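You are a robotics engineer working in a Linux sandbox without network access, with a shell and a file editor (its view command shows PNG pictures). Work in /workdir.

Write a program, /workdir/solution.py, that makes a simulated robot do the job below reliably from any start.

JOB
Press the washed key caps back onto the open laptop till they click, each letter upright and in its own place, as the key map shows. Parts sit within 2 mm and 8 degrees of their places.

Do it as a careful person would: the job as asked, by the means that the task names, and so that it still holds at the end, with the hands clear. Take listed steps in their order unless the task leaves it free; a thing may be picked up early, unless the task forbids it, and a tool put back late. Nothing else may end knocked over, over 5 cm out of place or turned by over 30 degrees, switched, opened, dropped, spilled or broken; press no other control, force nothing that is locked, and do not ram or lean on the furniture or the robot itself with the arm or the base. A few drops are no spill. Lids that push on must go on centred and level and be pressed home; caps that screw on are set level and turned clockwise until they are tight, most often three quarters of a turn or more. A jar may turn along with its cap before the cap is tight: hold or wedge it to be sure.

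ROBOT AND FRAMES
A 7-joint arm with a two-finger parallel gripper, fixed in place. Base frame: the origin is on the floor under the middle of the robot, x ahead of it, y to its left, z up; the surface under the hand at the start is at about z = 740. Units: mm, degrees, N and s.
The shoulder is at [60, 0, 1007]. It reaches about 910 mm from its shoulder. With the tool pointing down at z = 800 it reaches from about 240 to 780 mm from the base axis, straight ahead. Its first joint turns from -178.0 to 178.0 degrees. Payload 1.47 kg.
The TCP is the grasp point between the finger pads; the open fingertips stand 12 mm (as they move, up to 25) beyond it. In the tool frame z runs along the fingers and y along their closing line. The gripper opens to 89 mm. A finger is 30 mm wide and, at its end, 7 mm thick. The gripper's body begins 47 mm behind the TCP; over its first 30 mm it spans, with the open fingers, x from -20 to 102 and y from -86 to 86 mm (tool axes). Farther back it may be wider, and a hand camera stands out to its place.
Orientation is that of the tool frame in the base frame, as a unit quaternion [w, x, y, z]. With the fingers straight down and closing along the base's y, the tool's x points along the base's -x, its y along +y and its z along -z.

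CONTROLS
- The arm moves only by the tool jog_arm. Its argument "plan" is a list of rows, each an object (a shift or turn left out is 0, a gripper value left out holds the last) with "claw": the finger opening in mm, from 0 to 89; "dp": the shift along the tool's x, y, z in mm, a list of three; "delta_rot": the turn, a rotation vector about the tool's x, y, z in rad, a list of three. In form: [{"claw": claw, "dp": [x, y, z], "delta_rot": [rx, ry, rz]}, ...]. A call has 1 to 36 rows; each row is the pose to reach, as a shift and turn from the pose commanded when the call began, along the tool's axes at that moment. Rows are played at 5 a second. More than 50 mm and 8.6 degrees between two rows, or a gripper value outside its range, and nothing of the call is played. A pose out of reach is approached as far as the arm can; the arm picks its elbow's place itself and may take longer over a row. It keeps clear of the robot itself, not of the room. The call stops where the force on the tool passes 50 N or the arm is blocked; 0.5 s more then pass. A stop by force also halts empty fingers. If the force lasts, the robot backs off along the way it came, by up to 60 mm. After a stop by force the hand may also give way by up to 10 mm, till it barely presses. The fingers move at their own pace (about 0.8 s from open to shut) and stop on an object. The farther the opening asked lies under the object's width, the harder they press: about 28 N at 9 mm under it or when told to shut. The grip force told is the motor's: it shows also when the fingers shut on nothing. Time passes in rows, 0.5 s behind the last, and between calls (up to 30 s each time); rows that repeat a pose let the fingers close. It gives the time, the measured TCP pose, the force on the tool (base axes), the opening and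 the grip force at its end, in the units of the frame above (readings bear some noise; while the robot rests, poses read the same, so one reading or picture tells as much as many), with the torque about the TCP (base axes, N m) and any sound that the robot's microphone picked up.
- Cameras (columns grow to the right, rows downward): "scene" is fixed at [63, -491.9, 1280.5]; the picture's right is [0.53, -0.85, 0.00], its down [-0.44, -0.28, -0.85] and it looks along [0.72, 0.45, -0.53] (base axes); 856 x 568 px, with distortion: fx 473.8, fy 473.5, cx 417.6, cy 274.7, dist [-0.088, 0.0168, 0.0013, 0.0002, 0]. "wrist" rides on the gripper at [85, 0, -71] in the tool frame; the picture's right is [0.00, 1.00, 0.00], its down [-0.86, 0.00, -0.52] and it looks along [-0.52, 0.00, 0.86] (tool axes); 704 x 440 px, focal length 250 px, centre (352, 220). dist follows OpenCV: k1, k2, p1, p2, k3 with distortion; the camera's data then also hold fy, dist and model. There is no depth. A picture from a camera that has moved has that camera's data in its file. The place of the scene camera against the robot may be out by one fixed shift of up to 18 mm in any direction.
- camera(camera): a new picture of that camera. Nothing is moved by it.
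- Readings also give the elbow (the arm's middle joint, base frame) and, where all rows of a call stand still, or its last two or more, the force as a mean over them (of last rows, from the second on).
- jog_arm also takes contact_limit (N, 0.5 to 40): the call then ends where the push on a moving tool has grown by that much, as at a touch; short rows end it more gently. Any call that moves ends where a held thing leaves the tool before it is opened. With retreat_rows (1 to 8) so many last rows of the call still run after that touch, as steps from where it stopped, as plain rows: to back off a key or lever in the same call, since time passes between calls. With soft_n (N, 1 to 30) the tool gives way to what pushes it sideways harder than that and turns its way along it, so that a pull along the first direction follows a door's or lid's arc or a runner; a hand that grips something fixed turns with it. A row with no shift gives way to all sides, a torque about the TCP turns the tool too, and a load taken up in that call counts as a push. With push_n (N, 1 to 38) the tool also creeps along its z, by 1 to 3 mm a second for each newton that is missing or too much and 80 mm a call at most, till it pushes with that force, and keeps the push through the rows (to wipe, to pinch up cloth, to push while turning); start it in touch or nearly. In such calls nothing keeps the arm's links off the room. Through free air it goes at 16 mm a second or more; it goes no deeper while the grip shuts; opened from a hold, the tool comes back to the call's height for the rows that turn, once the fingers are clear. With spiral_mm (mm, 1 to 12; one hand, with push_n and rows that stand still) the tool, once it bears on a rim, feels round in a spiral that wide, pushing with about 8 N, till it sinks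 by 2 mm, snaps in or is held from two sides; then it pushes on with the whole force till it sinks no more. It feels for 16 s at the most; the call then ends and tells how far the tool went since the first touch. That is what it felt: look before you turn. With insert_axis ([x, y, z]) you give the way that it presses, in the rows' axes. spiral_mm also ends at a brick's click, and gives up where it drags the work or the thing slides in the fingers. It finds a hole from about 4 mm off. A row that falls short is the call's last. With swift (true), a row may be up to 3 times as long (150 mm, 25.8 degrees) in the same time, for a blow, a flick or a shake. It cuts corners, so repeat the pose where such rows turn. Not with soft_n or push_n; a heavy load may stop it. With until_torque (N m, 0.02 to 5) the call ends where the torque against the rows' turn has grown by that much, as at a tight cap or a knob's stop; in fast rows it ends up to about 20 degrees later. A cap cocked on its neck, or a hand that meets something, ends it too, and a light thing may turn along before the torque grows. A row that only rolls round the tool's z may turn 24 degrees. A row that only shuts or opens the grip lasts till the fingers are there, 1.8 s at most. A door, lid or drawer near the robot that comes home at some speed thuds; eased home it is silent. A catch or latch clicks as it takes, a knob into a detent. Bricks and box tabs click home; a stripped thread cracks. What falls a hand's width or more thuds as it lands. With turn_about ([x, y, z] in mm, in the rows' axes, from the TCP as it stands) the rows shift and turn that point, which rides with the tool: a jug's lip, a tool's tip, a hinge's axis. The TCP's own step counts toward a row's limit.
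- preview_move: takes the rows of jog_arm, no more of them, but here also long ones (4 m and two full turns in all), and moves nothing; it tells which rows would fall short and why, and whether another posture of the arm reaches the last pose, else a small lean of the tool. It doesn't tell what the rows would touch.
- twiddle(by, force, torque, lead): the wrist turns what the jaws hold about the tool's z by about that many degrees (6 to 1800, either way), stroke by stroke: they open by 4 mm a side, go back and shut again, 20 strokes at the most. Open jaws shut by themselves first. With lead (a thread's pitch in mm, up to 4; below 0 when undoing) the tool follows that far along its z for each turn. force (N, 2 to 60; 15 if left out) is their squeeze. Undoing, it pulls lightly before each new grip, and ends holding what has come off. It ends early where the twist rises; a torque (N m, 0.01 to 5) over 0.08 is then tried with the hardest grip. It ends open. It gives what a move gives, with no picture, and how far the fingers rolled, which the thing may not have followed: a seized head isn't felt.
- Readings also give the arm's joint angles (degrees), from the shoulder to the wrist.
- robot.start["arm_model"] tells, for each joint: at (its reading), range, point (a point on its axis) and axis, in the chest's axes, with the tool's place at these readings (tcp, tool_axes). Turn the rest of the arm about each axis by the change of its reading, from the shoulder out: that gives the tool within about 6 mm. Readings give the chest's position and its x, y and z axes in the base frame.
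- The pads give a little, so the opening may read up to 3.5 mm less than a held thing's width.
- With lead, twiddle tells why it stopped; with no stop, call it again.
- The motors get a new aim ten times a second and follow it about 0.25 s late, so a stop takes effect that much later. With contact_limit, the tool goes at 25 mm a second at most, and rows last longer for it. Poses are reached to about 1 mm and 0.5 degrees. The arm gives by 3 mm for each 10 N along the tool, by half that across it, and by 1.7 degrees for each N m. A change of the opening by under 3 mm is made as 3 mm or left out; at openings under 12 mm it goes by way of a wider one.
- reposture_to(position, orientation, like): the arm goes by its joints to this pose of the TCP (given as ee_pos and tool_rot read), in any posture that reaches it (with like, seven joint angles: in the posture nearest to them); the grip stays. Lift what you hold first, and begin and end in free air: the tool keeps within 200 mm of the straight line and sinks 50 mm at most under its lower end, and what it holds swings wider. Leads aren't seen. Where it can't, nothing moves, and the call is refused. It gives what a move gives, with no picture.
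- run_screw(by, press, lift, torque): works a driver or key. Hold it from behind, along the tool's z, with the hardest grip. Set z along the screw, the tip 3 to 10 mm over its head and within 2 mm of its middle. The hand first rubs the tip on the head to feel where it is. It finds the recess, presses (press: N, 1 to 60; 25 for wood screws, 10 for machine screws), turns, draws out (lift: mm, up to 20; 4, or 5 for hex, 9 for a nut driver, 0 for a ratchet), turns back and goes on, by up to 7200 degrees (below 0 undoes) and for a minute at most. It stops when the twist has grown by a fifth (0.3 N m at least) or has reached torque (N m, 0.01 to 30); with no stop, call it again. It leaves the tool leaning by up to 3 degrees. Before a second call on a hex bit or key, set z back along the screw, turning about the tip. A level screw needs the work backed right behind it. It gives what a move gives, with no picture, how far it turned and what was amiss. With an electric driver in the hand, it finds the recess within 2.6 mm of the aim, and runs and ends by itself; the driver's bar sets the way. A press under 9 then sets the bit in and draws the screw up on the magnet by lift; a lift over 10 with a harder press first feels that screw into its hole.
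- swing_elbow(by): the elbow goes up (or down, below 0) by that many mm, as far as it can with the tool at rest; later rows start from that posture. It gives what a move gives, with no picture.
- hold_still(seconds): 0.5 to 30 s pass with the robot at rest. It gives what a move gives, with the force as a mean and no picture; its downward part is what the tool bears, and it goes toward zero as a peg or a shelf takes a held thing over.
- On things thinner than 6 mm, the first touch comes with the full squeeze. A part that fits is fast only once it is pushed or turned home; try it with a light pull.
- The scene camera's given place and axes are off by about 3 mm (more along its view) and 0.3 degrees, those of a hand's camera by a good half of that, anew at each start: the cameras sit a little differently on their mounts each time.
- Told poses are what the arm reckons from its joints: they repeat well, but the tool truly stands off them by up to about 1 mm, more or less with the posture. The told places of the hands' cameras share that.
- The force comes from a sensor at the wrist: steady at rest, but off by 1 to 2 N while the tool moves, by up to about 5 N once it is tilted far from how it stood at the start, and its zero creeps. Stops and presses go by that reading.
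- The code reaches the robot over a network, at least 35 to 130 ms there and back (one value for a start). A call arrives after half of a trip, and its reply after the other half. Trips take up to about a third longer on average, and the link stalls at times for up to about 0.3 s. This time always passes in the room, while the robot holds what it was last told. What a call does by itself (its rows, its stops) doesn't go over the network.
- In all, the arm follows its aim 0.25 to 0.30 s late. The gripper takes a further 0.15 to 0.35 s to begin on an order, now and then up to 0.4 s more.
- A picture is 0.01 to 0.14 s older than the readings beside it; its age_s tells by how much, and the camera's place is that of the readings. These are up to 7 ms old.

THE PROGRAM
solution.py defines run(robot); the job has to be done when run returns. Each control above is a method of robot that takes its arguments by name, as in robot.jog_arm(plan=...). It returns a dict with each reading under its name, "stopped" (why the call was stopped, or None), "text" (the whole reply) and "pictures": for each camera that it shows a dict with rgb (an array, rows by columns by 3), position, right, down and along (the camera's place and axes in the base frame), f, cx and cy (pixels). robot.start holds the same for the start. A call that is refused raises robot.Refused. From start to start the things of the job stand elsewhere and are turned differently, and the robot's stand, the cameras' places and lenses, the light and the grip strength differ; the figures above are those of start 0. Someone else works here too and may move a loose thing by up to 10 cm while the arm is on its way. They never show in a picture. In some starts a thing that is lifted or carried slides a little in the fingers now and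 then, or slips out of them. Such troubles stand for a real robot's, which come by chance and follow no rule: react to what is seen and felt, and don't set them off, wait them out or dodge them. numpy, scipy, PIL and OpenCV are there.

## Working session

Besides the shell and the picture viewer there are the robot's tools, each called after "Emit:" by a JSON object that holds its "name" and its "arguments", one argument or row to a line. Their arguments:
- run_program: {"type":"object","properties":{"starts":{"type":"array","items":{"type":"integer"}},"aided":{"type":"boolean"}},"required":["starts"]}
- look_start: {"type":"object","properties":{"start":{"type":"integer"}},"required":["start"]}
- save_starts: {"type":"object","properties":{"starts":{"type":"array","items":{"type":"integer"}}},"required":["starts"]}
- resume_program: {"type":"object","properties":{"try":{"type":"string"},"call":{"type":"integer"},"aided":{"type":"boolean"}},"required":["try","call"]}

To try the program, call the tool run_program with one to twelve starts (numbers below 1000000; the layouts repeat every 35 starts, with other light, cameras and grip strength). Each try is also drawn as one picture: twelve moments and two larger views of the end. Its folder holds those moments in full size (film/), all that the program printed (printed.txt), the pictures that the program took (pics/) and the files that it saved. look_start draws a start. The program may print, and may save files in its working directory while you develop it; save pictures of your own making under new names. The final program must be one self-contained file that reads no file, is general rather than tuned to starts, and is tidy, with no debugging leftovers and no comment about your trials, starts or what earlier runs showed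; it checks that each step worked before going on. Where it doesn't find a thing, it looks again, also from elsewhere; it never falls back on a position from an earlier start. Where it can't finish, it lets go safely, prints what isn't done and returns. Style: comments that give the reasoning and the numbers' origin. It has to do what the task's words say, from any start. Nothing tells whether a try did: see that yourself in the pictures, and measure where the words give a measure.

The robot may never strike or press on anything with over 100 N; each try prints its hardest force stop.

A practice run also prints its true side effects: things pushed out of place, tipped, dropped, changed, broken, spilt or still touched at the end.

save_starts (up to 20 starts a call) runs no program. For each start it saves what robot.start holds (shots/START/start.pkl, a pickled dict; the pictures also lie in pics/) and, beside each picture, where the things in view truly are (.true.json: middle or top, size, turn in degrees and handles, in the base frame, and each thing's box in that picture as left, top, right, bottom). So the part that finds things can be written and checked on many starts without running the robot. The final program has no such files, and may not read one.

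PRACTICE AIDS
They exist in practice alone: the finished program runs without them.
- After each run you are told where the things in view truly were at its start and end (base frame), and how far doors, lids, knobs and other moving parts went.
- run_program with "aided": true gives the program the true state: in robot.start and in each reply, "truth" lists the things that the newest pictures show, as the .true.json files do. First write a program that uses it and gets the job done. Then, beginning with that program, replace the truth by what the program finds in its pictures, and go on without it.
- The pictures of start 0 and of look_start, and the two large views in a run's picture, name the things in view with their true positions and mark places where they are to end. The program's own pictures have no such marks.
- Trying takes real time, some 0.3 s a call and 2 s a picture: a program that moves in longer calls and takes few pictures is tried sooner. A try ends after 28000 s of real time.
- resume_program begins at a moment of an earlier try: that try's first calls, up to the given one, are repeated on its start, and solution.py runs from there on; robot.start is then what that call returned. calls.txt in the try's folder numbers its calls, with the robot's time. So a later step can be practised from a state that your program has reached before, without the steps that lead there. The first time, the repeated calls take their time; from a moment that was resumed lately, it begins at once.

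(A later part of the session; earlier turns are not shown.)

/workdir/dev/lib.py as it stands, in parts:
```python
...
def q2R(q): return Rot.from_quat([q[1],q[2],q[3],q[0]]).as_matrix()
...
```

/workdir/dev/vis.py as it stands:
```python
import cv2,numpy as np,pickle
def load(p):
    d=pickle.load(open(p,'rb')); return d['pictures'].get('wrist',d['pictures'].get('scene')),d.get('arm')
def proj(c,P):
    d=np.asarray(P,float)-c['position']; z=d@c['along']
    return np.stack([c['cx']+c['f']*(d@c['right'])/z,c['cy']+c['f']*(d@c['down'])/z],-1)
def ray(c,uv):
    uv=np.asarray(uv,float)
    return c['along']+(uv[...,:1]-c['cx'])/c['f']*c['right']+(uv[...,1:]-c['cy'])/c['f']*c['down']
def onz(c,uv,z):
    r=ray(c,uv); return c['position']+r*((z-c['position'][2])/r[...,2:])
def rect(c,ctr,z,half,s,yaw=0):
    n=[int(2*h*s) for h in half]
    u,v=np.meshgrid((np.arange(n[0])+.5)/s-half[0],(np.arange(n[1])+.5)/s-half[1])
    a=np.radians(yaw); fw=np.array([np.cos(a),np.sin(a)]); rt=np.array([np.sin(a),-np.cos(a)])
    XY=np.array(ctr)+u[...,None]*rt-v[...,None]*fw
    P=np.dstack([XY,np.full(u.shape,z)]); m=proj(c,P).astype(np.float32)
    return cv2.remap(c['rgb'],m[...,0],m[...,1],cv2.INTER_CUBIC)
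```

Emit:
{"name": "run_program", "arguments": {
  "starts": [0]
}}

```text
start 0: the program ran to its end; ended at 77 s after 67 calls; force stops 0; side effects: none; picture: runs/007_start0/film.png
truly, at the start (base frame, mm): key cap middle [506.0, 37.0, 757.0], turned -77.0 degrees; key cap middle [475.0, -9.0, 757.0], turned -77.0 degrees; key cap middle [514.0, 0.0, 757.0], turned -77.0 degrees; key cap middle [601.0, -18.0, 757.0], turned 13.0 degrees; key cap middle [592.0, 19.0, 757.0], turned -77.0 degrees; key cap middle [622.0, 65.0, 757.0], turned -77.0 degrees; key cap middle [583.0, 56.0, 757.0], turned -77.0 degrees; key cap middle [523.0, -37.0, 757.0], turned -77.0 degrees; key cap middle [553.0, 10.0, 757.0], turned 13.0 degrees; key cap middle [544.0, 47.0, 757.0], turned -77.0 degrees; key cap middle [484.0, -46.0, 757.0], turned -77.0 degrees; key cap middle [631.0, 28.0, 757.0], turned -167.0 degrees; key cap middle [467.0, 28.0, 757.0], turned 13.0 degrees; key cap middle [562.0, -27.0, 757.0], turned -167.0 degrees; key cap middle [640.0, -9.0, 757.0], turned -77.0 degrees; kit tray middle [605.0, 260.0, 757.0], turned -90.0 degrees
truly, at the end (base frame, mm): key cap middle [506.0, 37.0, 757.0], turned -77.0 degrees; key cap middle [475.0, -9.0, 757.0], turned -77.0 degrees; key cap middle [514.0, 0.0, 757.0], turned -77.0 degrees; key cap middle [601.0, -18.0, 757.0], turned 13.0 degrees; key cap middle [592.0, 19.0, 757.0], turned -77.0 degrees; key cap middle [622.0, 65.0, 757.0], turned -77.0 degrees; key cap middle [583.0, 56.0, 757.0], turned -77.0 degrees; key cap middle [523.0, -37.0, 757.0], turned -77.0 degrees; key cap middle [553.0, 10.0, 757.0], turned 13.0 degrees; key cap middle [544.0, 47.0, 757.0],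 turned -77.0 degrees; key cap middle [484.0, -46.0, 757.0], turned -77.0 degrees; key cap middle [631.0, 28.0, 757.0], turned -167.0 degrees; key cap middle [467.0, 28.0, 757.0], turned 13.0 degrees; key cap middle [562.0, -27.0, 757.0], turned -167.0 degrees; key cap middle [640.0, -9.0, 757.0], turned -77.0 degrees; white drying board middle [553.0, 10.0, 749.0], turned -77.0 degrees
19.0, -19.3, 48.4, 173.8]
go [600  20 820] -> clock: 58.8 | ee_pos: [599.8, 20.2, 819.9] | wrist_force: [-0.2, 0.6, 0.3] | width: 88.8 | gripper_force: 0.1 | joint angles: [162.7, -47.2, -145.4, 79.1, -31.4, 87.2, 172.7]
   wait clock: 59.9 | ee_pos: [599.9, 20.1, 820.2] | wrist_force: [-0.1, 0.5, 0.2] | mean force: [-0.14, 0.33, 0.21] | width: 88.8 | gripper_force: 0.1 | joint angles: [162.7, -47.2, -145.4, 79.2, -31.4, 87.1, 172.7]
go [550  50 800] -> clock: 62.7 | ee_pos: [549.8, 50.0, 799.8] | wrist_force: [0.2, 0.3, 0.0] | width: 88.8 | gripper_force: 0.0 | joint angles: [147.9, -28.6, -132.0, 120.3, -53.6, 54.0, 127.5]
   wait clock: 63.8 | ee_pos: [549.8, 50.2, 799.8] | wrist_force: [-0.1, 0.3, 0.0] | mean force: [-0.01, 0.22, 0.02] | width: 88.8 | gripper_force: 0.1 | joint angles: [147.9, -28.6, -132.0, 120.3, -53.6, 54.0, 127.6]
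go [500   0 820] -> clock: 67.0 | ee_pos: [499.9, -0.1, 820.2] | wrist_force: [0.0, 0.4, -0.1] | width: 88.8 | gripper_force: 0.0 | joint angles: [94.4, -18.8, -107.1, 148.9, -61.5, 6.7, 29.9]
   wait clock: 68.1 | ee_pos: [500.0, -0.2, 820.1] | wrist_force: [0.2, 0.2, -0.3] | mean force: [0.11, 0.26, -0.14] | width: 88.8 | gripper_force: 0.0 | joint angles: [94.5, -18.8, -107.2, 148.9, -61.5, 6.7, 30.0]
go [560 -30 800] -> clock: 71.3 | ee_pos: [559.7, -30.5, 799.7] | wrist_force: [0.3, 0.2, 0.1] | width: 88.8 | gripper_force: 0.1 | joint angles: [106.1, -66.4, -102.5, 110.3, -49.9, 66.1, -80.3]
   wait clock: 72.4 | ee_pos: [559.6, -30.6, 799.8] | wrist_force: [0.1, 0.4, 0.2] | mean force: [0.14, 0.25, 0.1] | width: 88.8 | gripper_force: 0.0 | joint angles: [106.0, -66.3, -102.5, 110.4, -50.0, 66.1, -80.2]
go [520 -30 800] -> clock: 73.5 | ee_pos: [519.8, -30.1, 799.6] | wrist_force: [0.6, 0.1, -0.3] | width: 88.8 | gripper_force: 0.0 | joint angles: [98.6, -64.6, -100.3, 119.6, -50.6, 63.9, -78.9]
   wait clock: 74.5 | ee_pos: [519.8, -30.0, 799.6] | wrist_force: [0.3, -0.1, -0.3] | mean force: [0.4, -0.02, -0.13] | width: 88.8 | gripper_force: 0.0 | joint angles: [98.7, -64.7, -100.3, 119.5, -50.6, 63.9, -79.0]
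go [610 -20 800] -> clock: 75.9 | ee_pos: [609.9, -19.6, 799.4] | wrist_force: [0.1, 0.3, -0.3] | width: 88.8 | gripper_force: 0.0 | joint angles: [116.4, -68.3, -105.2, 98.2, -49.1, 68.6, -81.3]
   wait clock: 77.0 | ee_pos: [609.6, -19.7, 799.4] | wrist_force: [0.1, 0.3, -0.1] | mean force: [0.04, 0.28, -0.15] | width: 88.8 | gripper_force: 0.0 | joint angles: [116.3, -68.3, -105.2, 98.4, -49.1, 68.5, -81.3]
```

```bash
cd /workdir; grep -vE "^(chest|moment|wrist_force|width|gripper|   wait)" runs/007_start0/printed.txt | sed -E 's/\| (width|gripper_force|wrist_force)[^|]*//g' | cut -c1-900 | head -48
```

```text
PV [[600, 0, 900], [800, 0, 790]] {'stopped': None, 'text': 'would fall short: row 2 (row 2: joint 7 at its end (1 is at the shoulder); short by 19.0 mm and 0.0 degrees; no clear posture reaches the last pose from here; it does with the tool turned by [0.0, -15.0, 0.0] degrees about the base axes)', 'would fall short': 'row 2 (row 2: joint 7 at its end (1 is at the shoulder); short by 19.0 mm and 0.0 degrees; no clear posture reaches the last pose from here; it does with the tool turned by [0.0, -15.0, 0.0] degrees about the base axes)'}
PV [[600, 0, 900], [800, 0, 790]] {'stopped': None, 'text': 'every row is in reach', 'every row is in reach': ''}
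PV [[600, 0, 900], [800, 0, 790]] {'stopped': None, 'text': 'every row is in reach', 'every row is in reach': ''}
PV [[600, 0, 900], [800, 0, 790]] {'stopped': None, 'text': 'every row is in reach', 'every row is in reach': ''}
PV [[600, 0, 900], [800, 0, 790], [730, -250, 790]] {'stopped': None, 'text': 'every row is in reach', 'every row is in reach': ''}
PV [[600, 0, 900], [600, 0, 900], [600, 0, 900], [730, -250, 790]] {'stopped': None, 'text': 'every row is in reach', 'every row is in reach': ''}
clock: 6.6
ee_pos: [600.2, 0.1, 900.1]
tool_rot: [-0.001, -0.003, 1.0, 0.0]
joint angles: [-120.1, -79.9, 77.5, 100.4, 77.5, 100.3, 137.1]
elbow: [248.1, 222.0, 1069.9]
clock: 13.4
ee_pos: [600.0, 0.1, 900.1]
tool_rot: [0.0, -0.001, 1.0, 0.001]
joint angles: [122.0, -38.9, -108.7, 104.3, -40.1, 67.2, -153.6]
elbow: [206.0, -141.0, 1224.9]
clock: 15.0
ee_pos: [599.9, 0.2, 900.5]
tool_rot: [0.001, -0.001, 1.0, 0.001]
joint angles: [157.4, -18.5, -154.9, 106.5, -9.1, 56.9, -173.8]
elbow: [195.9, -32.9, 1269.9]
out of reach, approached as far as the arm can: row 1
clock: 16.6
ee_pos: [600.0, -0.6, 899.5]
tool_rot: [0.001, 0.0, 1.0, 0.0]
joint angles: [121.9, -38.7, -108.9, 104.4, -40.0, 66.9, -153.6]
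elbow: [206.1, -140.0, 1225.0]
go [ 640 -220  830] -> clock: 18.6 | ee_pos: [639.2, -220.0, 829.6] | joint angles: [142.7, -68.5, -130.3, 43.2, -44.1, 101.6, -175.5]
go [ 640 -220  810] -> clock: 21.1 | ee_pos: [640.2, -219.6, 810.6] | joint angles: [128.1, -60.8, -126.3, 69.4, -42.7, 80.6, -150.7]
go [ 620 -220  800] -> clock: 23.6 | ee_pos: [619.4, -220.2, 800.2] | joint angles: [117.7, -51.8, -125.7, 91.8, -46.7, 61.4, -129.6]
go [ 610 -250  800] -> clock: 26.7 | ee_pos: [610.3, -249.9, 800.3] | joint angles: [119.1, -48.5, -132.3, 91.4, -40.3, 58.7, -91.0]
go [ 610 -270  820] -> clock: 29.4 | ee_pos: [609.5, -270.0, 820.2] | joint angles: [115.3, -61.7, -126.4, 70.1, -23.3, 77.2, -108.7]
go [ 610 -210  800] -> clock: 32.5 | ee_pos: [610.6, -209.9, 800.4] | joint angles: [128.5, -40.6, -138.1, 100.6, -52.0, 54.7, -73.9]
go [ 590 -220  830] -> clock: 36.9 | ee_pos: [589.8, -220.1, 830.5] | joint angles: [127.3, -33.9, -144.5, 100.7, -24.0, 53.2, -7.1]
go [ 560 -220  830] -> clock: 39.4 | ee_pos: [560.0, -219.9, 830.1] | joint angles: [136.8, -42.1, -149.2, 83.8, -25.8, 80.2, -6.5]
go [ 610 -190  800] -> clock: 43.7 | ee_pos: [609.4, -190.0, 800.2] | joint angles: [136.7, -36.5, -151.6, 99.5, -21.6, 49.6, 84.5]
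go [ 610 -170  820] -> clock: 46.4 | ee_pos: [609.9, -170.0, 820.2] | joint angles: [142.5, -33.2, -147.5, 104.4, -53.2, 55.9, 114.9]
go [ 640 -220  800] -> clock: 50.7 | ee_pos: [639.8, -220.5, 799.8] | joint angles: [135.7, -44.4, -149.3, 87.5, -25.7, 55.3, 174.3]
go [ 640 -220  850] -> clock: 53.0 | ee_pos: [640.1, -220.1, 849.8] | joint angles: [134.4, -40.6, -146.8, 85.7, -24.1, 61.0, 173.3]
go [560   0 850] -> clock: 56.1 | ee_pos: [559.3, 0.8, 850.2] | joint angles: [136.5, -20.0, -133.9, 119.1, -19.3, 48.3, 173.9]
go [600  20 820] -> clock: 58.8 | ee_pos: [599.8, 20.2, 819.9] | joint angles: [162.7, -47.2, -145.4, 79.1, -31.4, 87.2, 172.7]
go [550  50 800] -> clock: 62.7 | ee_pos: [549.8, 50.0, 799.8] | joint angles: [147.9, -28.6, -132.0, 120.3, -53.6, 54.0, 127.5]
go [500   0 820] -> clock: 67.0 | ee_pos: [499.9, -0.1, 820.2] | joint angles: [94.4, -18.8, -107.1, 148.9, -61.5, 6.7, 29.9]
go [560 -30 800] -> clock: 71.3 | ee_pos: [559.7, -30.5, 799.7] | joint angles: [106.1, -66.4, -102.5, 110.3, -49.9, 66.1, -80.3]
go [520 -30 800] -> clock: 73.5 | ee_pos: [519.8, -30.1, 799.6] | joint angles: [98.6, -64.6, -100.3, 119.6, -50.6, 63.9, -78.9]
go [610 -20 800] -> clock: 75.9 | ee_pos: [609.9, -19.6, 799.4] | joint angles: [116.4, -68.3, -105.2, 98.2, -49.1, 68.6, -81.3]
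```

```bash
cd /workdir; cat > dev/t3.py <<'E'
import sys; sys.path.insert(0,'dev')
from vis import *
from lib import *
from scipy import ndimage as ni
from scipy.optimize import least_squares
np.set_printoptions(suppress=True,precision=3,linewidth=150)
D=[load(f'runs/007_start0/k{i}.pkl') for i in range(12)]
C=[dict(d[0],cx=d[0]['cx']-.5,cy=d[0]['cy']-.5) for d in D]
G=np.array([[-18.5*r,-18.5*(i+o)] for r,o in enumerate((0,.25,.75)) for i in range(5)])
def model(p):
    a=p[3]; return np.c_[G@np.array([[np.cos(a),np.sin(a)],[-np.sin(a),np.cos(a)]])+p[:2],np.full(15,p[2])]
P0=model([632,-176.5,761,0]); O=[]
for c,a in D:
    R=q2R(a['tool_rot']); 
    im=c['rgb'].astype(float); red=(im[...,0]-(im[...,1]+im[...,2])/2)
    lab,n=ni.label(red>35); pts=[]
    for i in range(1,n+1):
        m=ni.binary_dilation(lab==i,iterations=2); w=np.clip(red-22,0,None)*m
        y,x=ni.center_of_mass(w); pts.append([x,y])
    pts=np.array(pts); d=np.linalg.norm(P0[:,None]-onz(c,pts,761)[None],axis=2)
    o=pts[d.argmin(1)]; o[d.min(1)>4]=np.nan; O.append(o); print((R.T@(c['position']-a['ee_pos'])).round(2),np.isfinite(o[:,0]).sum())
def fix(c,p):
    M=np.c_[c['right'],c['down'],c['along']]; M2=M@Rot.from_rotvec(p[3:6]).as_matrix()
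    return dict(c,position=c['position']+M@p[:3],right=M2[:,0],down=M2[:,1],along=M2[:,2],f=c['f']*(1+p[6]))
for sf in (1e-6,0.02):
  def res(p):
    out=[np.nan_to_num(proj(fix(dict(c,position=c['position']+p[11+3*i:14+3*i]),p[4:11]),model(p))-o).ravel()/0.1 for i,(c,o) in enumerate(zip(C,O))]
    return np.concatenate(out+[p[4:7]/1.5,p[7:10]/0.004,p[10:11]/sf,p[11:]/0.25])
  r=least_squares(res,np.r_[632,-176,762,0,np.zeros(7+36)],loss='soft_l1',x_scale='jac'); p=r.x
  print(p[:11],np.degrees(p[7:10]),'\n',p[11:].reshape(-1,3).T,np.sqrt(np.mean(r.fun[:360].reshape(12,30)**2,1))*0.1); print(np.sqrt(np.diag(np.linalg.inv(r.jac.T@r.jac)))[:11])
  c,a=D[0]; print('tool-frame offset',q2R(a['tool_rot']).T@np.c_[c['right'],c['down'],c['along']]@p[4:7])
  if sf<1e-3: pickle.dump(p,open('out/cal0.pkl','wb'))
p=pickle.load(open('out/cal0.pkl','rb'))
L=[]
for i in range(7):
    c=load(f'runs/007_start0/b{i}.pkl')[0]; c=fix(dict(c,cx=c['cx']-.5,cy=c['cy']-.5),p[4:11])
    L.append(rect(c,(553.3,9.6),760,(60,102),3.3,13))
L.append(L[0]*0)
cv2.imwrite('out/a.png',np.vstack([np.hstack(L[:4]),np.hstack(L[4:])])[...,::-1])
E
python3 dev/t3.py
```

```text
[ 84.42  -0.12 -70.48] 15
[ 84.51   0.01 -70.31] 15
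[ 84.71   0.38 -70.6 ] 15
[ 84.8    0.5  -70.26] 15
[ 84.82   0.24 -70.32] 15
[ 84.72  -0.08 -70.49] 15
[ 85.46   0.04 -70.17] 15
[ 85.42  -0.19 -70.63] 15
[ 85.2   -0.66 -70.26] 15
[ 84.89  -0.3  -70.36] 15
[ 84.54  -0.34 -70.43] 15
[ 85.14  -0.34 -70.23] 15
[ 631.616 -176.579  760.878   -0.001   -0.962   -1.414    2.185    0.001   -0.002   -0.       0.   ] [ 0.08  -0.096 -0.026] 
 [[ 0.139 -0.163  0.157 -0.092  0.227 -0.105 -0.188  1.131 -0.108 -0.031 -0.433  0.185]
 [-0.115 -0.253 -0.143  0.407  0.353 -0.376  0.024  0.092  0.01  -0.3    0.168  0.152]
 [-0.576  0.23   0.517  0.324 -0.435  0.5   -0.289 -0.268  0.431 -0.354  0.543 -0.748]] [0.06  0.033 0.043 0.052 0.063 0.076 0.084 0.065 0.068 0.057 0.053 0.079]
[0.125 0.113 0.655 0.002 0.152 0.322 0.586 0.001 0.001 0.002 0.   ]
tool-frame offset [ 0.084 -0.963  2.601]
[ 631.617 -176.58   760.865   -0.001   -0.962   -1.426    2.119    0.001   -0.002   -0.       0.001] [ 0.077 -0.096 -0.025] 
 [[ 0.138 -0.162  0.158 -0.091  0.228 -0.104 -0.182  1.121 -0.108 -0.031 -0.428  0.174]
 [-0.115 -0.254 -0.144  0.398  0.349 -0.376  0.022  0.091  0.017 -0.299  0.167  0.151]
 [-0.559  0.234  0.516  0.314 -0.423  0.498 -0.283 -0.282  0.42  -0.342  0.537 -0.734]] [0.06  0.033 0.043 0.052 0.063 0.076 0.085 0.067 0.069 0.056 0.053 0.078]
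[0.125 0.113 0.653 0.002 0.152 0.323 0.614 0.001 0.001 0.002 0.002]
tool-frame offset [ 0.128 -0.964  2.551]
```

View /workdir/out/a.png

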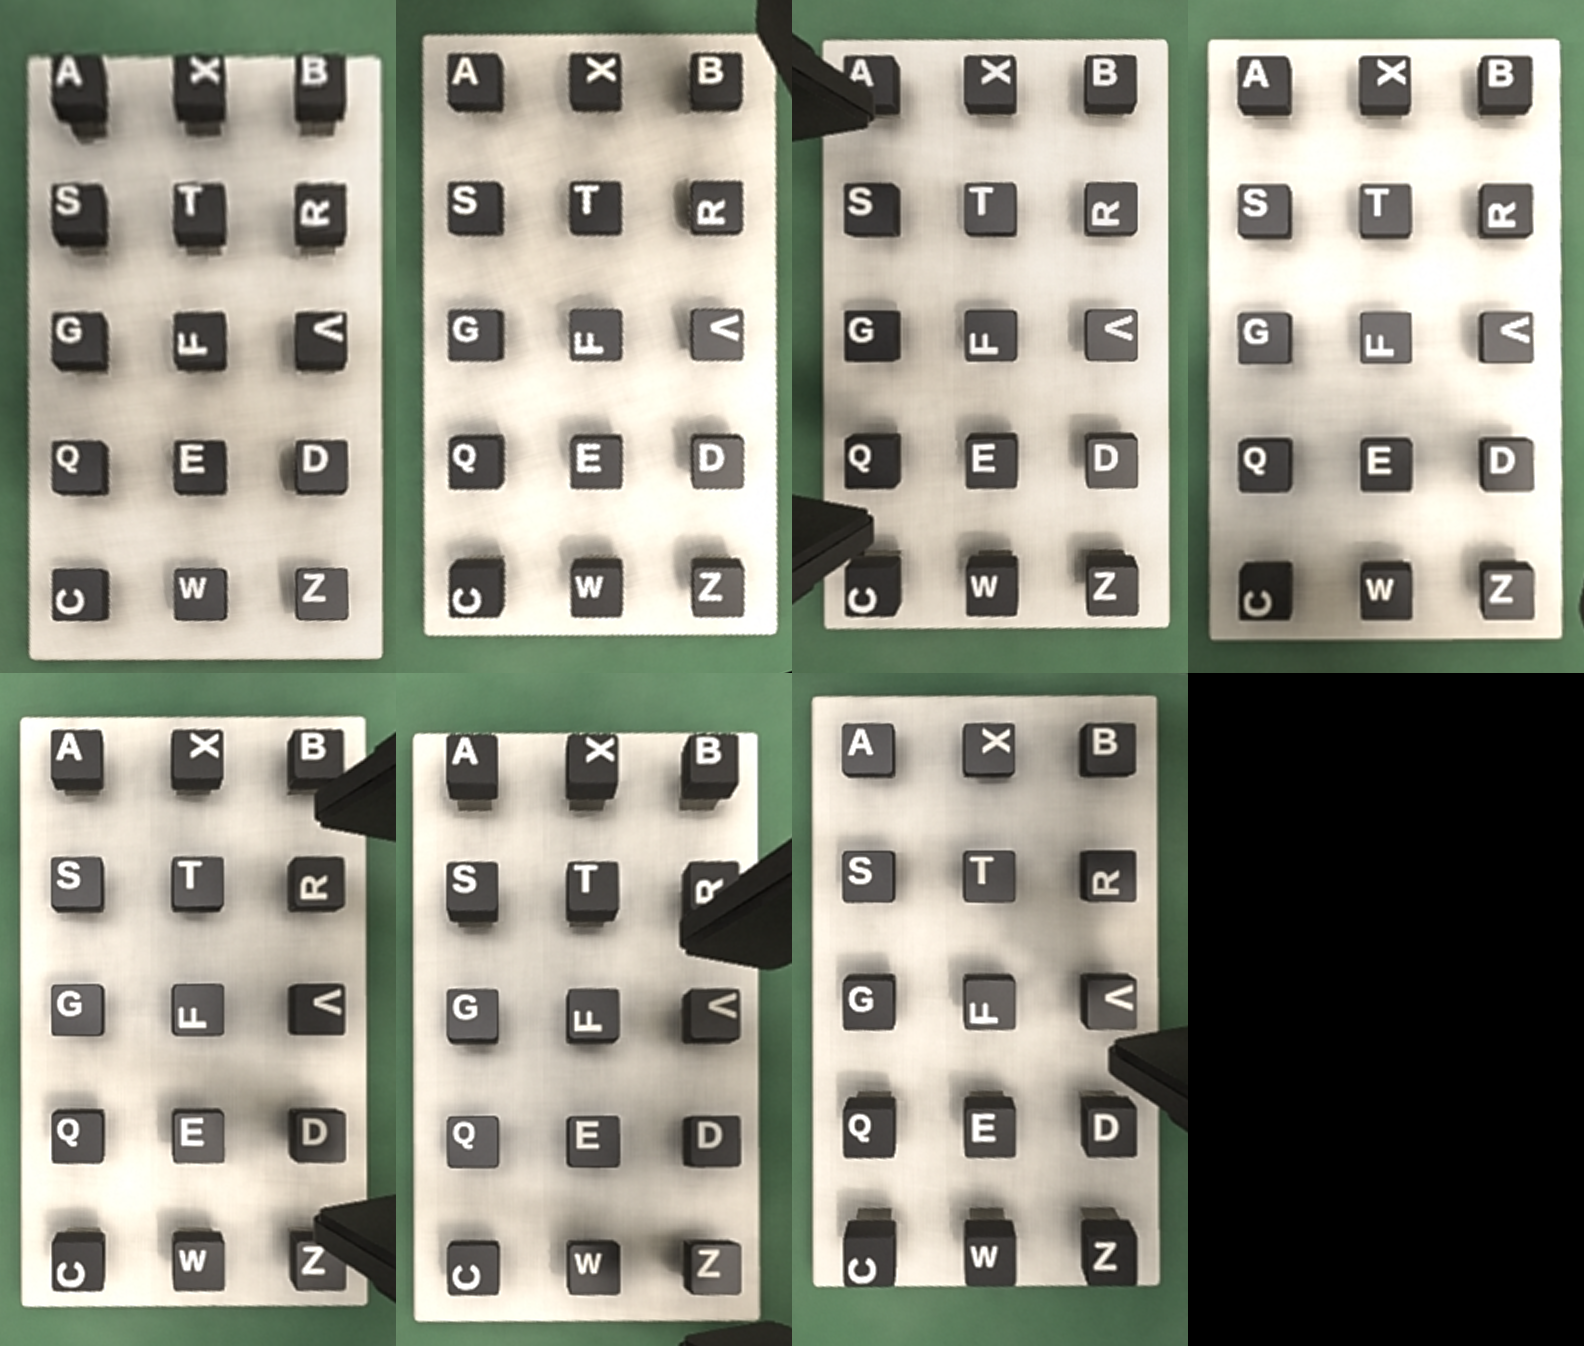

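```bash
cd /workdir; sed -i 's/^def model(p):/def model(p,sc=1):/; s/np.c_\[G@np/np.c_[sc*G@np/; s/model(p))-o)/model(p,1+p[-1]))-o)/; s/p\[11:\]\/0.25/p[11:-1]\/0.25/; s/np.zeros(7+36)/np.zeros(7+37)/; s/p\[11:\].reshape/18.5*(1+p[-1]),p[11:-1].reshape/' dev/t3.py; python3 dev/t3.py | tail -14
cp dev/t3.py dev/t3b.py; python3 - <<'E'
s=open('/workdir/dev/t3b.py').read()
s=s.replace("G=np.array","C=[dict(c,position=np.array(a['ee_pos'])+np.c_[c['right'],c['down'],c['along']]@np.array([[0,1,0],[-.857,0,-.515],[-.515,0,.857]])@[85,0,-70.5]) for c,(_,a) in zip(C,D)]\nG=np.array",1)
s=s[:s.index("  if sf<1e-3")]
open('/workdir/dev/t3b.py','w').write(s)
E
echo; python3 dev/t3b.py | tail -14 | head -8
```

```text
[ 84.54  -0.34 -70.43] 15
[ 85.14  -0.34 -70.23] 15
[ 632.222 -175.561  760.557   -0.001   -0.939   -1.292   -1.187    0.001   -0.002   -0.      -0.   ] [ 0.083 -0.099 -0.022] 
 18.98434454703295 [[ 0.027 -0.032  0.016 -0.087  0.217 -0.097 -0.111  0.041 -0.043  0.045 -0.208  0.435]
 [-0.111 -0.025  0.115  0.107 -0.043  0.016 -0.053  0.024  0.093 -0.135  0.006  0.004]
 [-0.043  0.158  0.068 -0.114 -0.06  -0.045  0.004 -0.074 -0.012  0.012  0.094  0.028]] [0.06  0.033 0.043 0.051 0.063 0.076 0.084 0.064 0.068 0.056 0.052 0.079]
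[0.142 0.16  0.355 0.002 0.147 0.203 0.495 0.001 0.001 0.002 0.   ]
tool-frame offset [ 1.717 -0.942 -0.352]
[ 632.242 -175.527  760.588   -0.001   -0.937   -1.253   -1.141    0.002   -0.002   -0.      -0.001] [ 0.09  -0.099 -0.024] 
 18.999884327806395 [[ 0.025 -0.029  0.012 -0.085  0.219 -0.094 -0.118  0.032 -0.038  0.05  -0.21   0.47 ]
 [-0.111 -0.016  0.126  0.116 -0.046  0.026 -0.055  0.022  0.076 -0.138  0.    -0.001]
 [-0.06   0.15   0.058 -0.101 -0.072 -0.056  0.001 -0.03   0.003  0.001  0.097  0.024]] [0.06  0.033 0.043 0.052 0.063 0.075 0.083 0.061 0.068 0.056 0.052 0.081]
[0.145 0.164 0.357 0.002 0.146 0.208 0.497 0.001 0.001 0.002 0.002]
tool-frame offset [ 1.66  -0.94  -0.332]

[ 84.54  -0.34 -70.43] 15
[ 85.14  -0.34 -70.23] 15
[ 632.032 -175.383  760.966   -0.001   -0.916   -0.881   -1.771    0.002   -0.002   -0.001   -0.   ] [ 0.092 -0.088 -0.04 ] 
 19.0244010447233 [[ 0.032 -0.117  0.138  0.131  0.082 -0.226 -0.002  0.037  0.045 -0.029 -0.075 -0.053]
 [-0.101 -0.018  0.338 -0.048 -0.036 -0.094 -0.055  0.192 -0.064  0.053 -0.004 -0.003]
 [-0.1   -0.097  0.207 -0.16  -0.024 -0.011  0.045  0.266 -0.115  0.141  0.068 -0.133]] [0.06  0.033 0.044 0.051 0.063 0.077 0.083 0.063 0.068 0.056 0.052 0.08 ]
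[0.144 0.167 0.351 0.002 0.155 0.197 0.502 0.001 0.001 0.002 0.   ]
tool-frame offset [ 1.666 -0.919 -1.064]
```

```bash
cd /workdir; cat > dev/t4.py <<'E'
import sys; sys.path.insert(0,'dev')
from vis import *
from lib import *
from scipy import ndimage as ni
np.set_printoptions(suppress=True,precision=2,linewidth=150)
p=pickle.load(open('out/cal0.pkl','rb'))
def fix(c,p=p[4:11]):
    c=dict(c,cx=c['cx']-.5,cy=c['cy']-.5)
    M=np.c_[c['right'],c['down'],c['along']]; M2=M@Rot.from_rotvec(p[3:6]).as_matrix()
    return dict(c,position=c['position']+M@p[:3],right=M2[:,0],down=M2[:,1],along=M2[:,2],f=c['f']*(1+p[6]))
C=[fix(load(f'runs/007_start0/b{i}.pkl')[0]) for i in range(7)]
rows=['AXB','STR','GFV','QED','CWZ']; turn=dict(X=-90,V=-90,R=90,F=90,C=90)
a=np.radians(13); fw=np.array([np.cos(a),np.sin(a)]); rt=np.array([np.sin(a),-np.cos(a)])
S=10; out={}
for i,r in enumerate(rows):
  for j,ch in enumerate(r):
    ctr=np.array([553.3,9.6])+fw*40*(2-i)+rt*38*(j-1); yaw=13+turn.get(ch,0)
    def g(c,z): return rect(c,ctr,z,(11,11),S,yaw).astype(np.float32).mean(2)
    use=[c for k,c in enumerate(C) if k>0 and not (k==2 and ch in'AC') and not(k==4 and ch in 'BZ') and not (k==5 and ch=='R') and not (k==6 and ch=='V')]
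    def cost(z):
        L=[g(c,z)[40:140,40:140] for c in use]; L=[(l-l.mean())/l.std() for l in L]; return np.var(L,0).mean()
    zs=np.arange(757,763,.1); z=zs[np.argmin([cost(z) for z in zs])]
    L=[g(c,z) for c in use]; N=[]
    for l in L:
        lo=np.median(l[130:170,130:170]); hi=np.percentile(l[40:140,40:140],92); N.append((l-lo)/(hi-lo))
    out[ch]=np.mean(N,0)
    # silhouette common to all views = top face
    top=np.max([np.clip(n,0,1) for n in N],0)
    def edge(v):
        lv=(v[0]+v[-1])/2; return np.interp(lv,v,np.arange(len(v))) if v[-1]>v[0] else np.interp(lv,v[::-1],np.arange(len(v))[::-1])
    x0=edge(top[140:170,18:42].mean(0))+18; x1=edge(top[140:170,178:202].mean(0))+178
    y0=edge(top[18:42,140:170].mean(1))+18; y1=edge(top[178:202,140:170].mean(1))+178
    off=np.array([(x0+x1+1)/2/S-11,(y0+y1+1)/2/S-11])
    ay=np.radians(yaw); print(ch,z.round(1),off,'size',round((x1-x0)/S,2),round((y1-y0)/S,2),'world',off[0]*np.array([np.sin(ay),-np.cos(ay)])-off[1]*np.array([np.cos(ay),np.sin(ay)]))
    out[ch]=ni.shift(out[ch],-off[::-1]*S,order=1,mode='nearest')
pickle.dump(out,open('out/glyphs.pkl','wb'))
K='QWERTASDFGZXCVB'
M=np.vstack([np.hstack([out[c] for c in K[i:i+5]]) for i in (0,5,10)])
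M=cv2.resize(np.clip(M*200+30,0,255).astype(np.uint8),None,fx=1.4,fy=1.4)
cv2.imwrite('out/a.png',M)
E
python3 dev/t4.py
```

```text
A 759.4 [0.23 0.85] size 16.25 16.55 world [-0.77 -0.41]
X 759.3 [0.77 0.11] size 16.64 15.98 world [-0.77 -0.07]
B 759.2 [-0.63  0.5 ] size 16.25 16.42 world [-0.63  0.5 ]
S 759.6 [0.51 0.38] size 15.91 15.28 world [-0.26 -0.58]
T 759.5 [-0.05  0.34] size 16.43 15.59 world [-0.34 -0.03]
R 759.5 [ 0.   -0.54] size 15.71 16.26 world [-0.12  0.53]
G 759.7 [0.56 0.  ] size 16.02 15.47 world [ 0.13 -0.55]
F 759.7 [ 0.06 -0.04] size 15.51 16.3 world [0.05 0.05]
V 759.6 [0.11 0.42] size 15.62 16.55 world [-0.2   0.38]
Q 759.9 [ 0.62 -0.32] size 15.85 15.54 world [ 0.45 -0.53]
E 759.9 [ 0.21 -0.35] size 15.69 15.51 world [ 0.39 -0.13]
D 759.8 [-0.23 -0.36] size 16.16 15.63 world [0.3 0.3]
C 760.2 [0.86 0.79] size 16.24 16.04 world [ 1.02 -0.57]
W 759.9 [ 0.36 -0.23] size 15.56 14.98 world [ 0.31 -0.3 ]
Z 760.1 [-0.13 -1.01] size 15.74 16.15 world [0.95 0.35]
```

View /workdir/out/a.png

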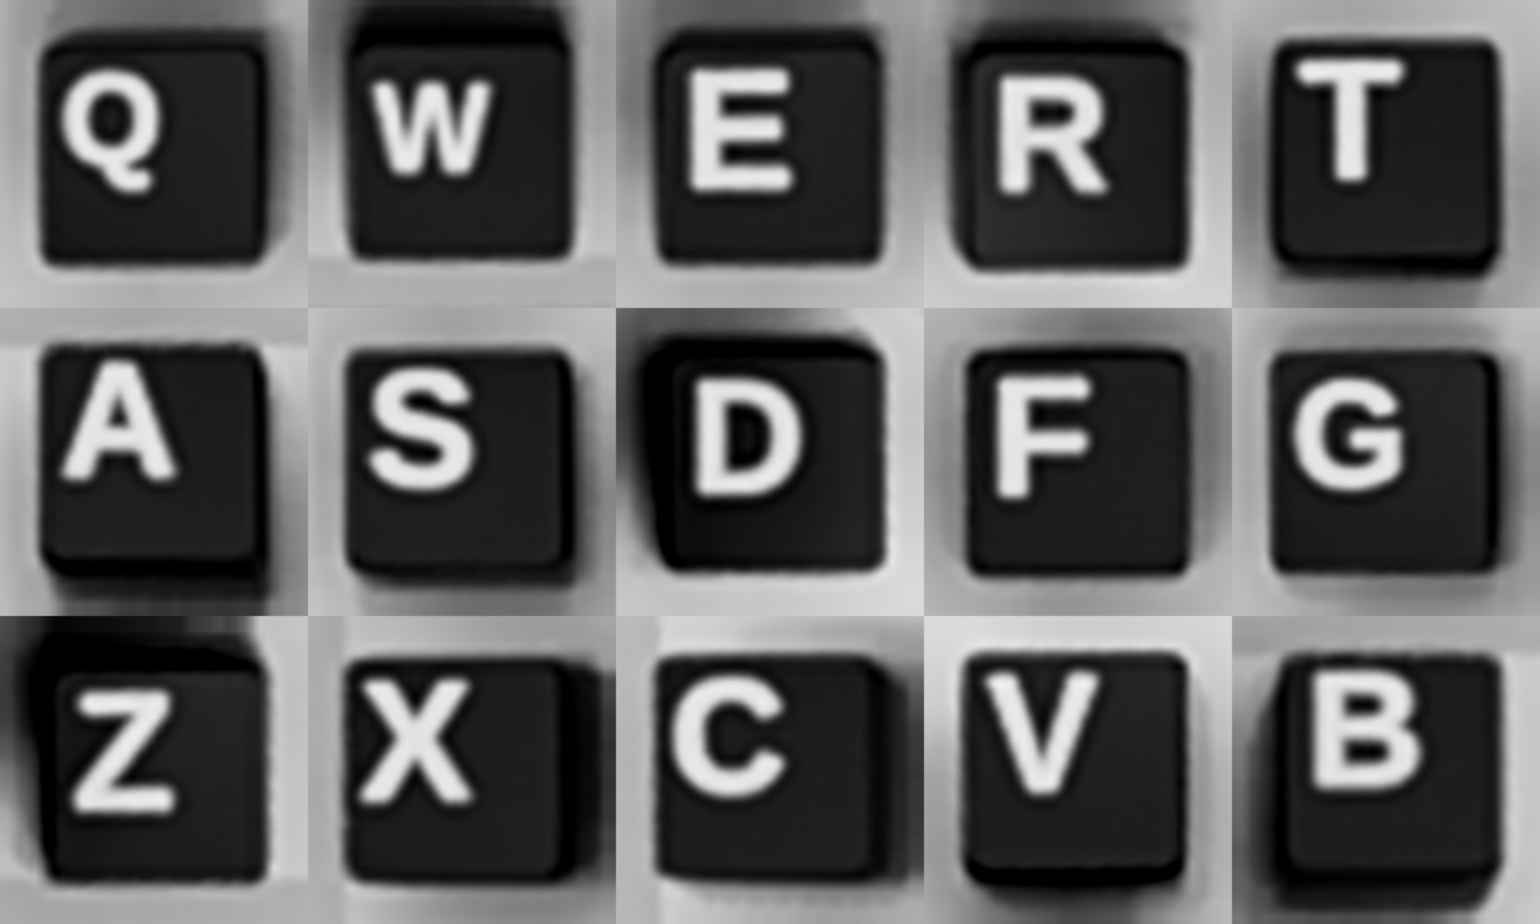

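```bash
cd /workdir; sed -i '/ni.shift/d' dev/t4.py; python3 dev/t4.py >/dev/null; cat > dev/t5.py <<'E'
import pickle,numpy as np,cv2
from scipy import ndimage as ni
from scipy.optimize import least_squares
G=pickle.load(open('out/glyphs.pkl','rb'))
def arc(cx,cy,rx,ry,a0,a1,n): return [(cx+rx*np.cos(t),cy+ry*np.sin(t)) for t in np.radians(np.linspace(a0,a1,n))]
# unit box, y up
U=dict(
Q=[arc(.5,.6,.4,.33,0,360,11),[(.52,.25),(.6,.1),(.85,.07)]],
W=[[(.08,1),(.27,0),(.5,.9),(.73,0),(.92,1)]],
E=[[(.9,.92),(.13,.92),(.13,.08),(.9,.08)],[(.13,.5),(.83,.5)]],
R=[[(.12,0),(.12,.92),(.6,.92),(.82,.8),(.82,.58),(.6,.46),(.12,.46)],[(.52,.44),(.88,0)]],
T=[[(.1,.92),(.9,.92)],[(.5,.92),(.5,0)]],
A=[[(.1,0),(.5,1),(.9,0)],[(.25,.33),(.75,.33)]],
S=[[(.83,.77),(.66,.91),(.35,.91),(.17,.75),(.28,.58),(.72,.44),(.87,.28),(.7,.09),(.33,.09),(.12,.25)]],
D=[[(.12,.08),(.12,.92),(.5,.92),(.78,.78),(.88,.5),(.78,.22),(.5,.08),(.12,.08)]],
F=[[(.9,.92),(.14,.92),(.14,0)],[(.14,.46),(.88,.46)]],
G=[arc(.52,.5,.41,.42,40,320,8)+[(.9,.43),(.62,.43)]],
Z=[[(.14,.92),(.86,.92),(.12,.08),(.9,.08)]],
X=[[(.15,1),(.88,0)],[(.85,1),(.12,0)]],
C=[arc(.52,.5,.41,.42,35,325,9)],
V=[[(.1,1),(.5,0),(.9,1)]],
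B=[[(.12,.08),(.12,.92),(.6,.92),(.8,.8),(.78,.62),(.55,.52),(.86,.38),(.86,.2),(.62,.08),(.12,.08)],[(.12,.52),(.55,.52)]])
xs=(np.arange(220)+.5)/10-11; X,Y=np.meshgrid(xs[20:200:2],-xs[20:200:2])
def render(strokes,w,lo,hi):
    d=np.full(X.shape,99.)
    for s in strokes:
        for a,b in zip(s[:-1],s[1:]):
            v=b-a; t=np.clip(((X-a[0])*v[0]+(Y-a[1])*v[1])/(v@v+1e-9),0,1)
            d=np.minimum(d,np.hypot(X-a[0]-t*v[0],Y-a[1]-t*v[1]))
    return np.clip((w/2-d)/.2+.5,0,1)*np.clip((hi-Y)/.2+.5,0,1)*np.clip((Y-lo)/.2+.5,0,1)
res={};ims=[]
for ch in 'QWERTASDFGZXCVB':
    g=G[ch][20:200:2,20:200:2]; m=(abs(X)<7.2)&(abs(Y)<7.2)
    b=(g>.5)&m; x0,x1,y0,y1=X[b].min()-.1,X[b].max()+.1,Y[b].min()-.1,Y[b].max()+.1
    S=[np.array(s)*[x1-x0,y1-y0]+[x0,y0] for s in U[ch]]; n=np.cumsum([len(s) for s in S])[:-1]
    v0=np.concatenate(S).ravel(); w=1.7 if ch not in 'QW' else 1.35
    lo,hi=(y0,y1)
    def f(p):
        r=ni.gaussian_filter(render(np.split(p[3:].reshape(-1,2),n),p[0],p[1],p[2]),1.6)
        A=np.c_[r[m],np.ones(m.sum())]; c=np.linalg.lstsq(A,g[m],rcond=None)[0]
        return np.r_[A@c-g[m],0.3*(p[3:]-v0),0.3*(p[1]-lo),0.3*(p[2]-hi)]
    p=least_squares(f,np.r_[w,lo,hi,v0],diff_step=None,max_nfev=25).x.round(1)
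    S=np.split(p[3:].reshape(-1,2),n); r=ni.gaussian_filter(render(S,*p[:3]),1.6)
    print(ch,'box ctr %.2f %.2f size %.2f %.2f'%((x0+x1)/2,(y0+y1)/2,x1-x0,y1-y0),'ncc %.3f'%np.corrcoef(r[m],g[m])[0,1],p[:3])
    res[ch]=(p[:3],S); ims.append(np.hstack([g,r]))
pickle.dump(res,open('out/strokes.pkl','wb'))
for ch,(p,S) in res.items(): print(repr(ch)+': (%g, %g, %g, "%s"),'%(*p,' / '.join(' '.join('%g,%g'%(x+0,y+0) for x,y in s) for s in S)))
M=np.vstack([np.hstack(ims[i:i+5]) for i in (0,5,10)])
cv2.imwrite('out/a.png',cv2.resize(np.clip(M*200+30,0,255).astype(np.uint8),None,fx=1.6,fy=1.6))
E
python3 dev/t5.py
```

```text
Q box ctr -2.45 1.95 size 6.80 8.60 ncc 0.995 [ 1.6 -2.3  6.2]
W box ctr -1.75 2.05 size 8.20 6.40 ncc 0.995 [ 1.4 -1.1  5.3]
E box ctr -1.85 2.15 size 7.20 8.60 ncc 0.995 [ 1.9 -2.2  6.4]
R box ctr -1.85 1.95 size 7.60 8.20 ncc 0.993 [ 1.9 -2.2  6.1]
T box ctr -2.65 2.15 size 7.60 8.60 ncc 0.994 [ 2.  -2.2  6.3]
A box ctr -2.35 2.05 size 7.80 8.40 ncc 0.995 [ 1.8 -2.   6.3]
S box ctr -2.45 1.95 size 7.20 8.60 ncc 0.994 [ 1.8 -2.2  6.2]
D box ctr -1.75 2.15 size 7.40 8.20 ncc 0.991 [ 1.9 -1.9  6.2]
F box ctr -2.35 1.85 size 6.60 8.80 ncc 0.990 [ 1.9 -2.5  6.1]
G box ctr -2.15 1.95 size 7.40 7.80 ncc 0.992 [ 1.7 -1.9  5.9]
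Z box ctr -2.35 2.35 size 7.00 8.60 ncc 0.988 [ 1.7 -1.9  6.6]
X box ctr -2.55 1.95 size 7.80 8.60 ncc 0.993 [ 1.9 -2.4  6.3]
C box ctr -2.75 2.25 size 9.00 10.00 ncc 0.989 [ 2.  -2.6  7.2]
V box ctr -2.45 2.25 size 8.00 8.80 ncc 0.993 [ 1.9 -2.   6.5]
B box ctr -1.95 2.45 size 7.40 8.40 ncc 0.996 [ 1.9 -1.8  6.6]
'Q': (1.6, -2.3, 6.2, "0,2.6 -0.1,4.3 -1.1,5.2 -3,5.8 -4.6,4.5 -5.1,2.8 -4.6,1.1 -3.7,0.4 -2,-0.2 -0.2,1.2 0.2,3.1 / -2.1,-1 -1.2,-1.9 -0.4,-1.6"),
'W': (1.4, -1.1, 5.3, "-5.3,5.2 -3.6,-2 -1.8,5.8 0.1,-1.9 1.6,5.1"),
'E': (1.9, -2.2, 6.4, "0.7,5.6 -4.4,5.7 -4.4,-1.5 0.8,-1.4 / -4.5,2.1 0.2,2.2"),
'R': (1.9, -2.2, 6.1, "-4.5,-2.2 -4.6,5.4 -0.7,5.3 0.7,4.4 0.8,2.9 -0.7,1.5 -4.7,1.8 / -1.2,1.5 1.1,-2.1"),
'T': (2, -2.2, 6.3, "-5.4,5.7 0.2,5.8 / -2.6,5.8 -2.6,-2.1"),
'A': (1.8, -2, 6.3, "-5.4,-1.8 -2.3,6.8 0.8,-1.8 / -4.3,0.9 -0.4,0.8"),
'S': (1.8, -2.2, 6.2, "0,4.6 -1.6,5.7 -3.5,5.7 -4.9,4.2 -4.5,2.8 0,1.4 0.3,-0.2 -1.2,-1.7 -3.7,-1.4 -5.1,-0.3"),
'D': (1.9, -1.9, 6.2, "-4.4,-1.3 -4.4,5.7 -1.4,5.6 0.5,4.3 1.1,2.2 0.4,0 -1.5,-1.3 -4.5,-1.3"),
'F': (1.9, -2.5, 6.1, "0,5.4 -4.7,5.5 -4.6,-2.5 / -4.8,1.4 -0.2,1.5"),
'G': (1.7, -1.9, 5.9, "0.4,4.1 -1.5,5.4 -3.8,4.7 -4.9,3.4 -4.9,0.7 -3.9,-0.7 -1.6,-1.5 0.7,-0.4 0.8,1.5 -1.2,1.6"),
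'Z': (1.7, -1.9, 6.6, "-4.6,5.8 0.3,5.8 -5.1,-1.1 0.5,-1.1"),
'X': (1.9, -2.4, 6.3, "-5.2,5.8 0.4,-1.9 / 0.2,5.9 -5.5,-2"),
'C': (2, -2.6, 7.2, "0.7,3.9 -0.7,4.9 -2.8,5 -4.3,4.1 -5,2.4 -4.8,-0.1 -3.6,-1.4 -1.3,-2.1 0.8,-0.5"),
'V': (1.9, -2, 6.5, "-5.4,6.2 -2.4,-2.3 0.6,6.6"),
'B': (1.9, -1.8, 6.6, "-4.7,-1.1 -4.8,5.9 -1.4,5.9 0.2,5 0.4,4.2 -0.7,2.6 0.8,1.1 0.6,-0.1 -1.1,-1.1 -4.8,-0.9 / -4.8,2.6 -2.2,2.5"),
```

View /workdir/out/a.png

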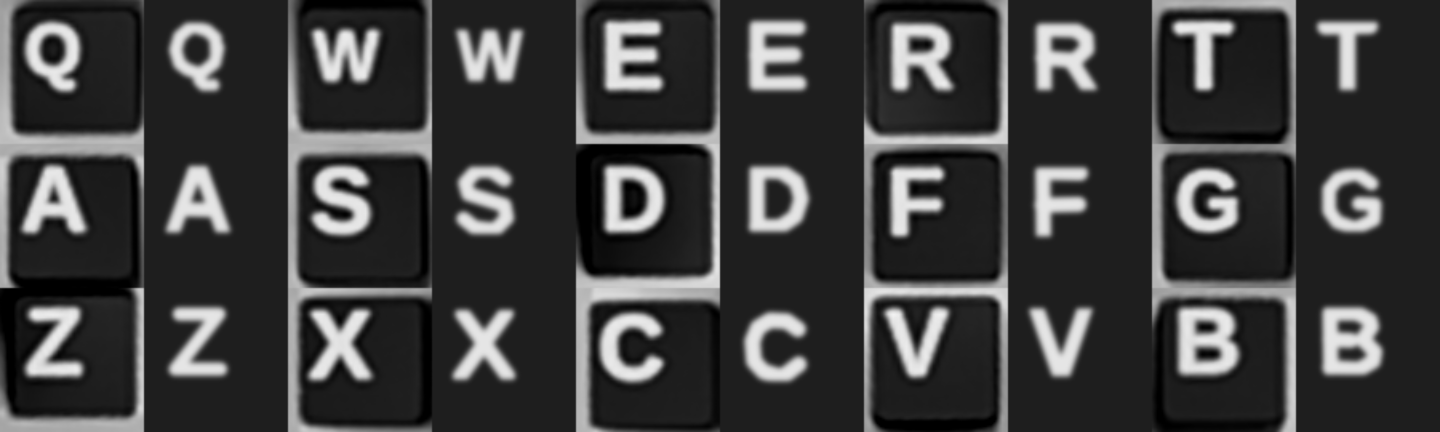

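```bash
cd /workdir; cat > dev/t6.py <<'E'
import sys; sys.path.insert(0,'dev')
from vis import *
def P(c,X):
    X=np.asarray(X,float); M=np.array([c['right'],c['down'],c['along']]); K=np.array([[c['f'],0,c['cx']-.5],[0,c.get('fy',c['f']),c['cy']-.5],[0,0,1]])
    return cv2.projectPoints((X-c['position'])@M.T,np.zeros(3),np.zeros(3),K,np.array(c.get('dist',np.zeros(5)),float))[0][:,0]
L=[]
for s,cam,lx,ly in((29,'scene',601,-275),(19,'wrist',651,-175),(18,'scene',701,-225),(8,'wrist',701,-275)):
    c=pickle.load(open(f'shots/{s}/start.pkl','rb'))['pictures'][cam]; im=cv2.resize(c['rgb'],None,fx=2,fy=2)
    o=np.array([lx-19,ly+99.75,0])
    for poly in ([[45,52,757],[45,-252,757],[195,-252,889],[195,52,889]],[[-161,52,756],[-161,-252,756],[45,-252,756],[45,52,756]],[[198,181,740],[198,-219,740],[316,-219,1006],[316,181,1006]]):
        q=np.concatenate([np.linspace(a,b,10) for a,b in zip(poly,poly[1:]+poly[:1])])
        cv2.polylines(im,[(P(c,o+q)*2).astype(np.int32)],True,(255,0,0))
    m=(P(c,[o+[130,-50,830]])[0]*2).astype(int); im=cv2.copyMakeBorder(im,400,400,400,400,0)
    L.append(im[m[1]+100:m[1]+700,m[0]+50:m[0]+750])
cv2.imwrite('out/a.jpg',np.vstack([np.hstack(L[:2]),np.hstack(L[2:])])[...,::-1])
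E
python3 dev/t6.py
```

```text
(no output)
```

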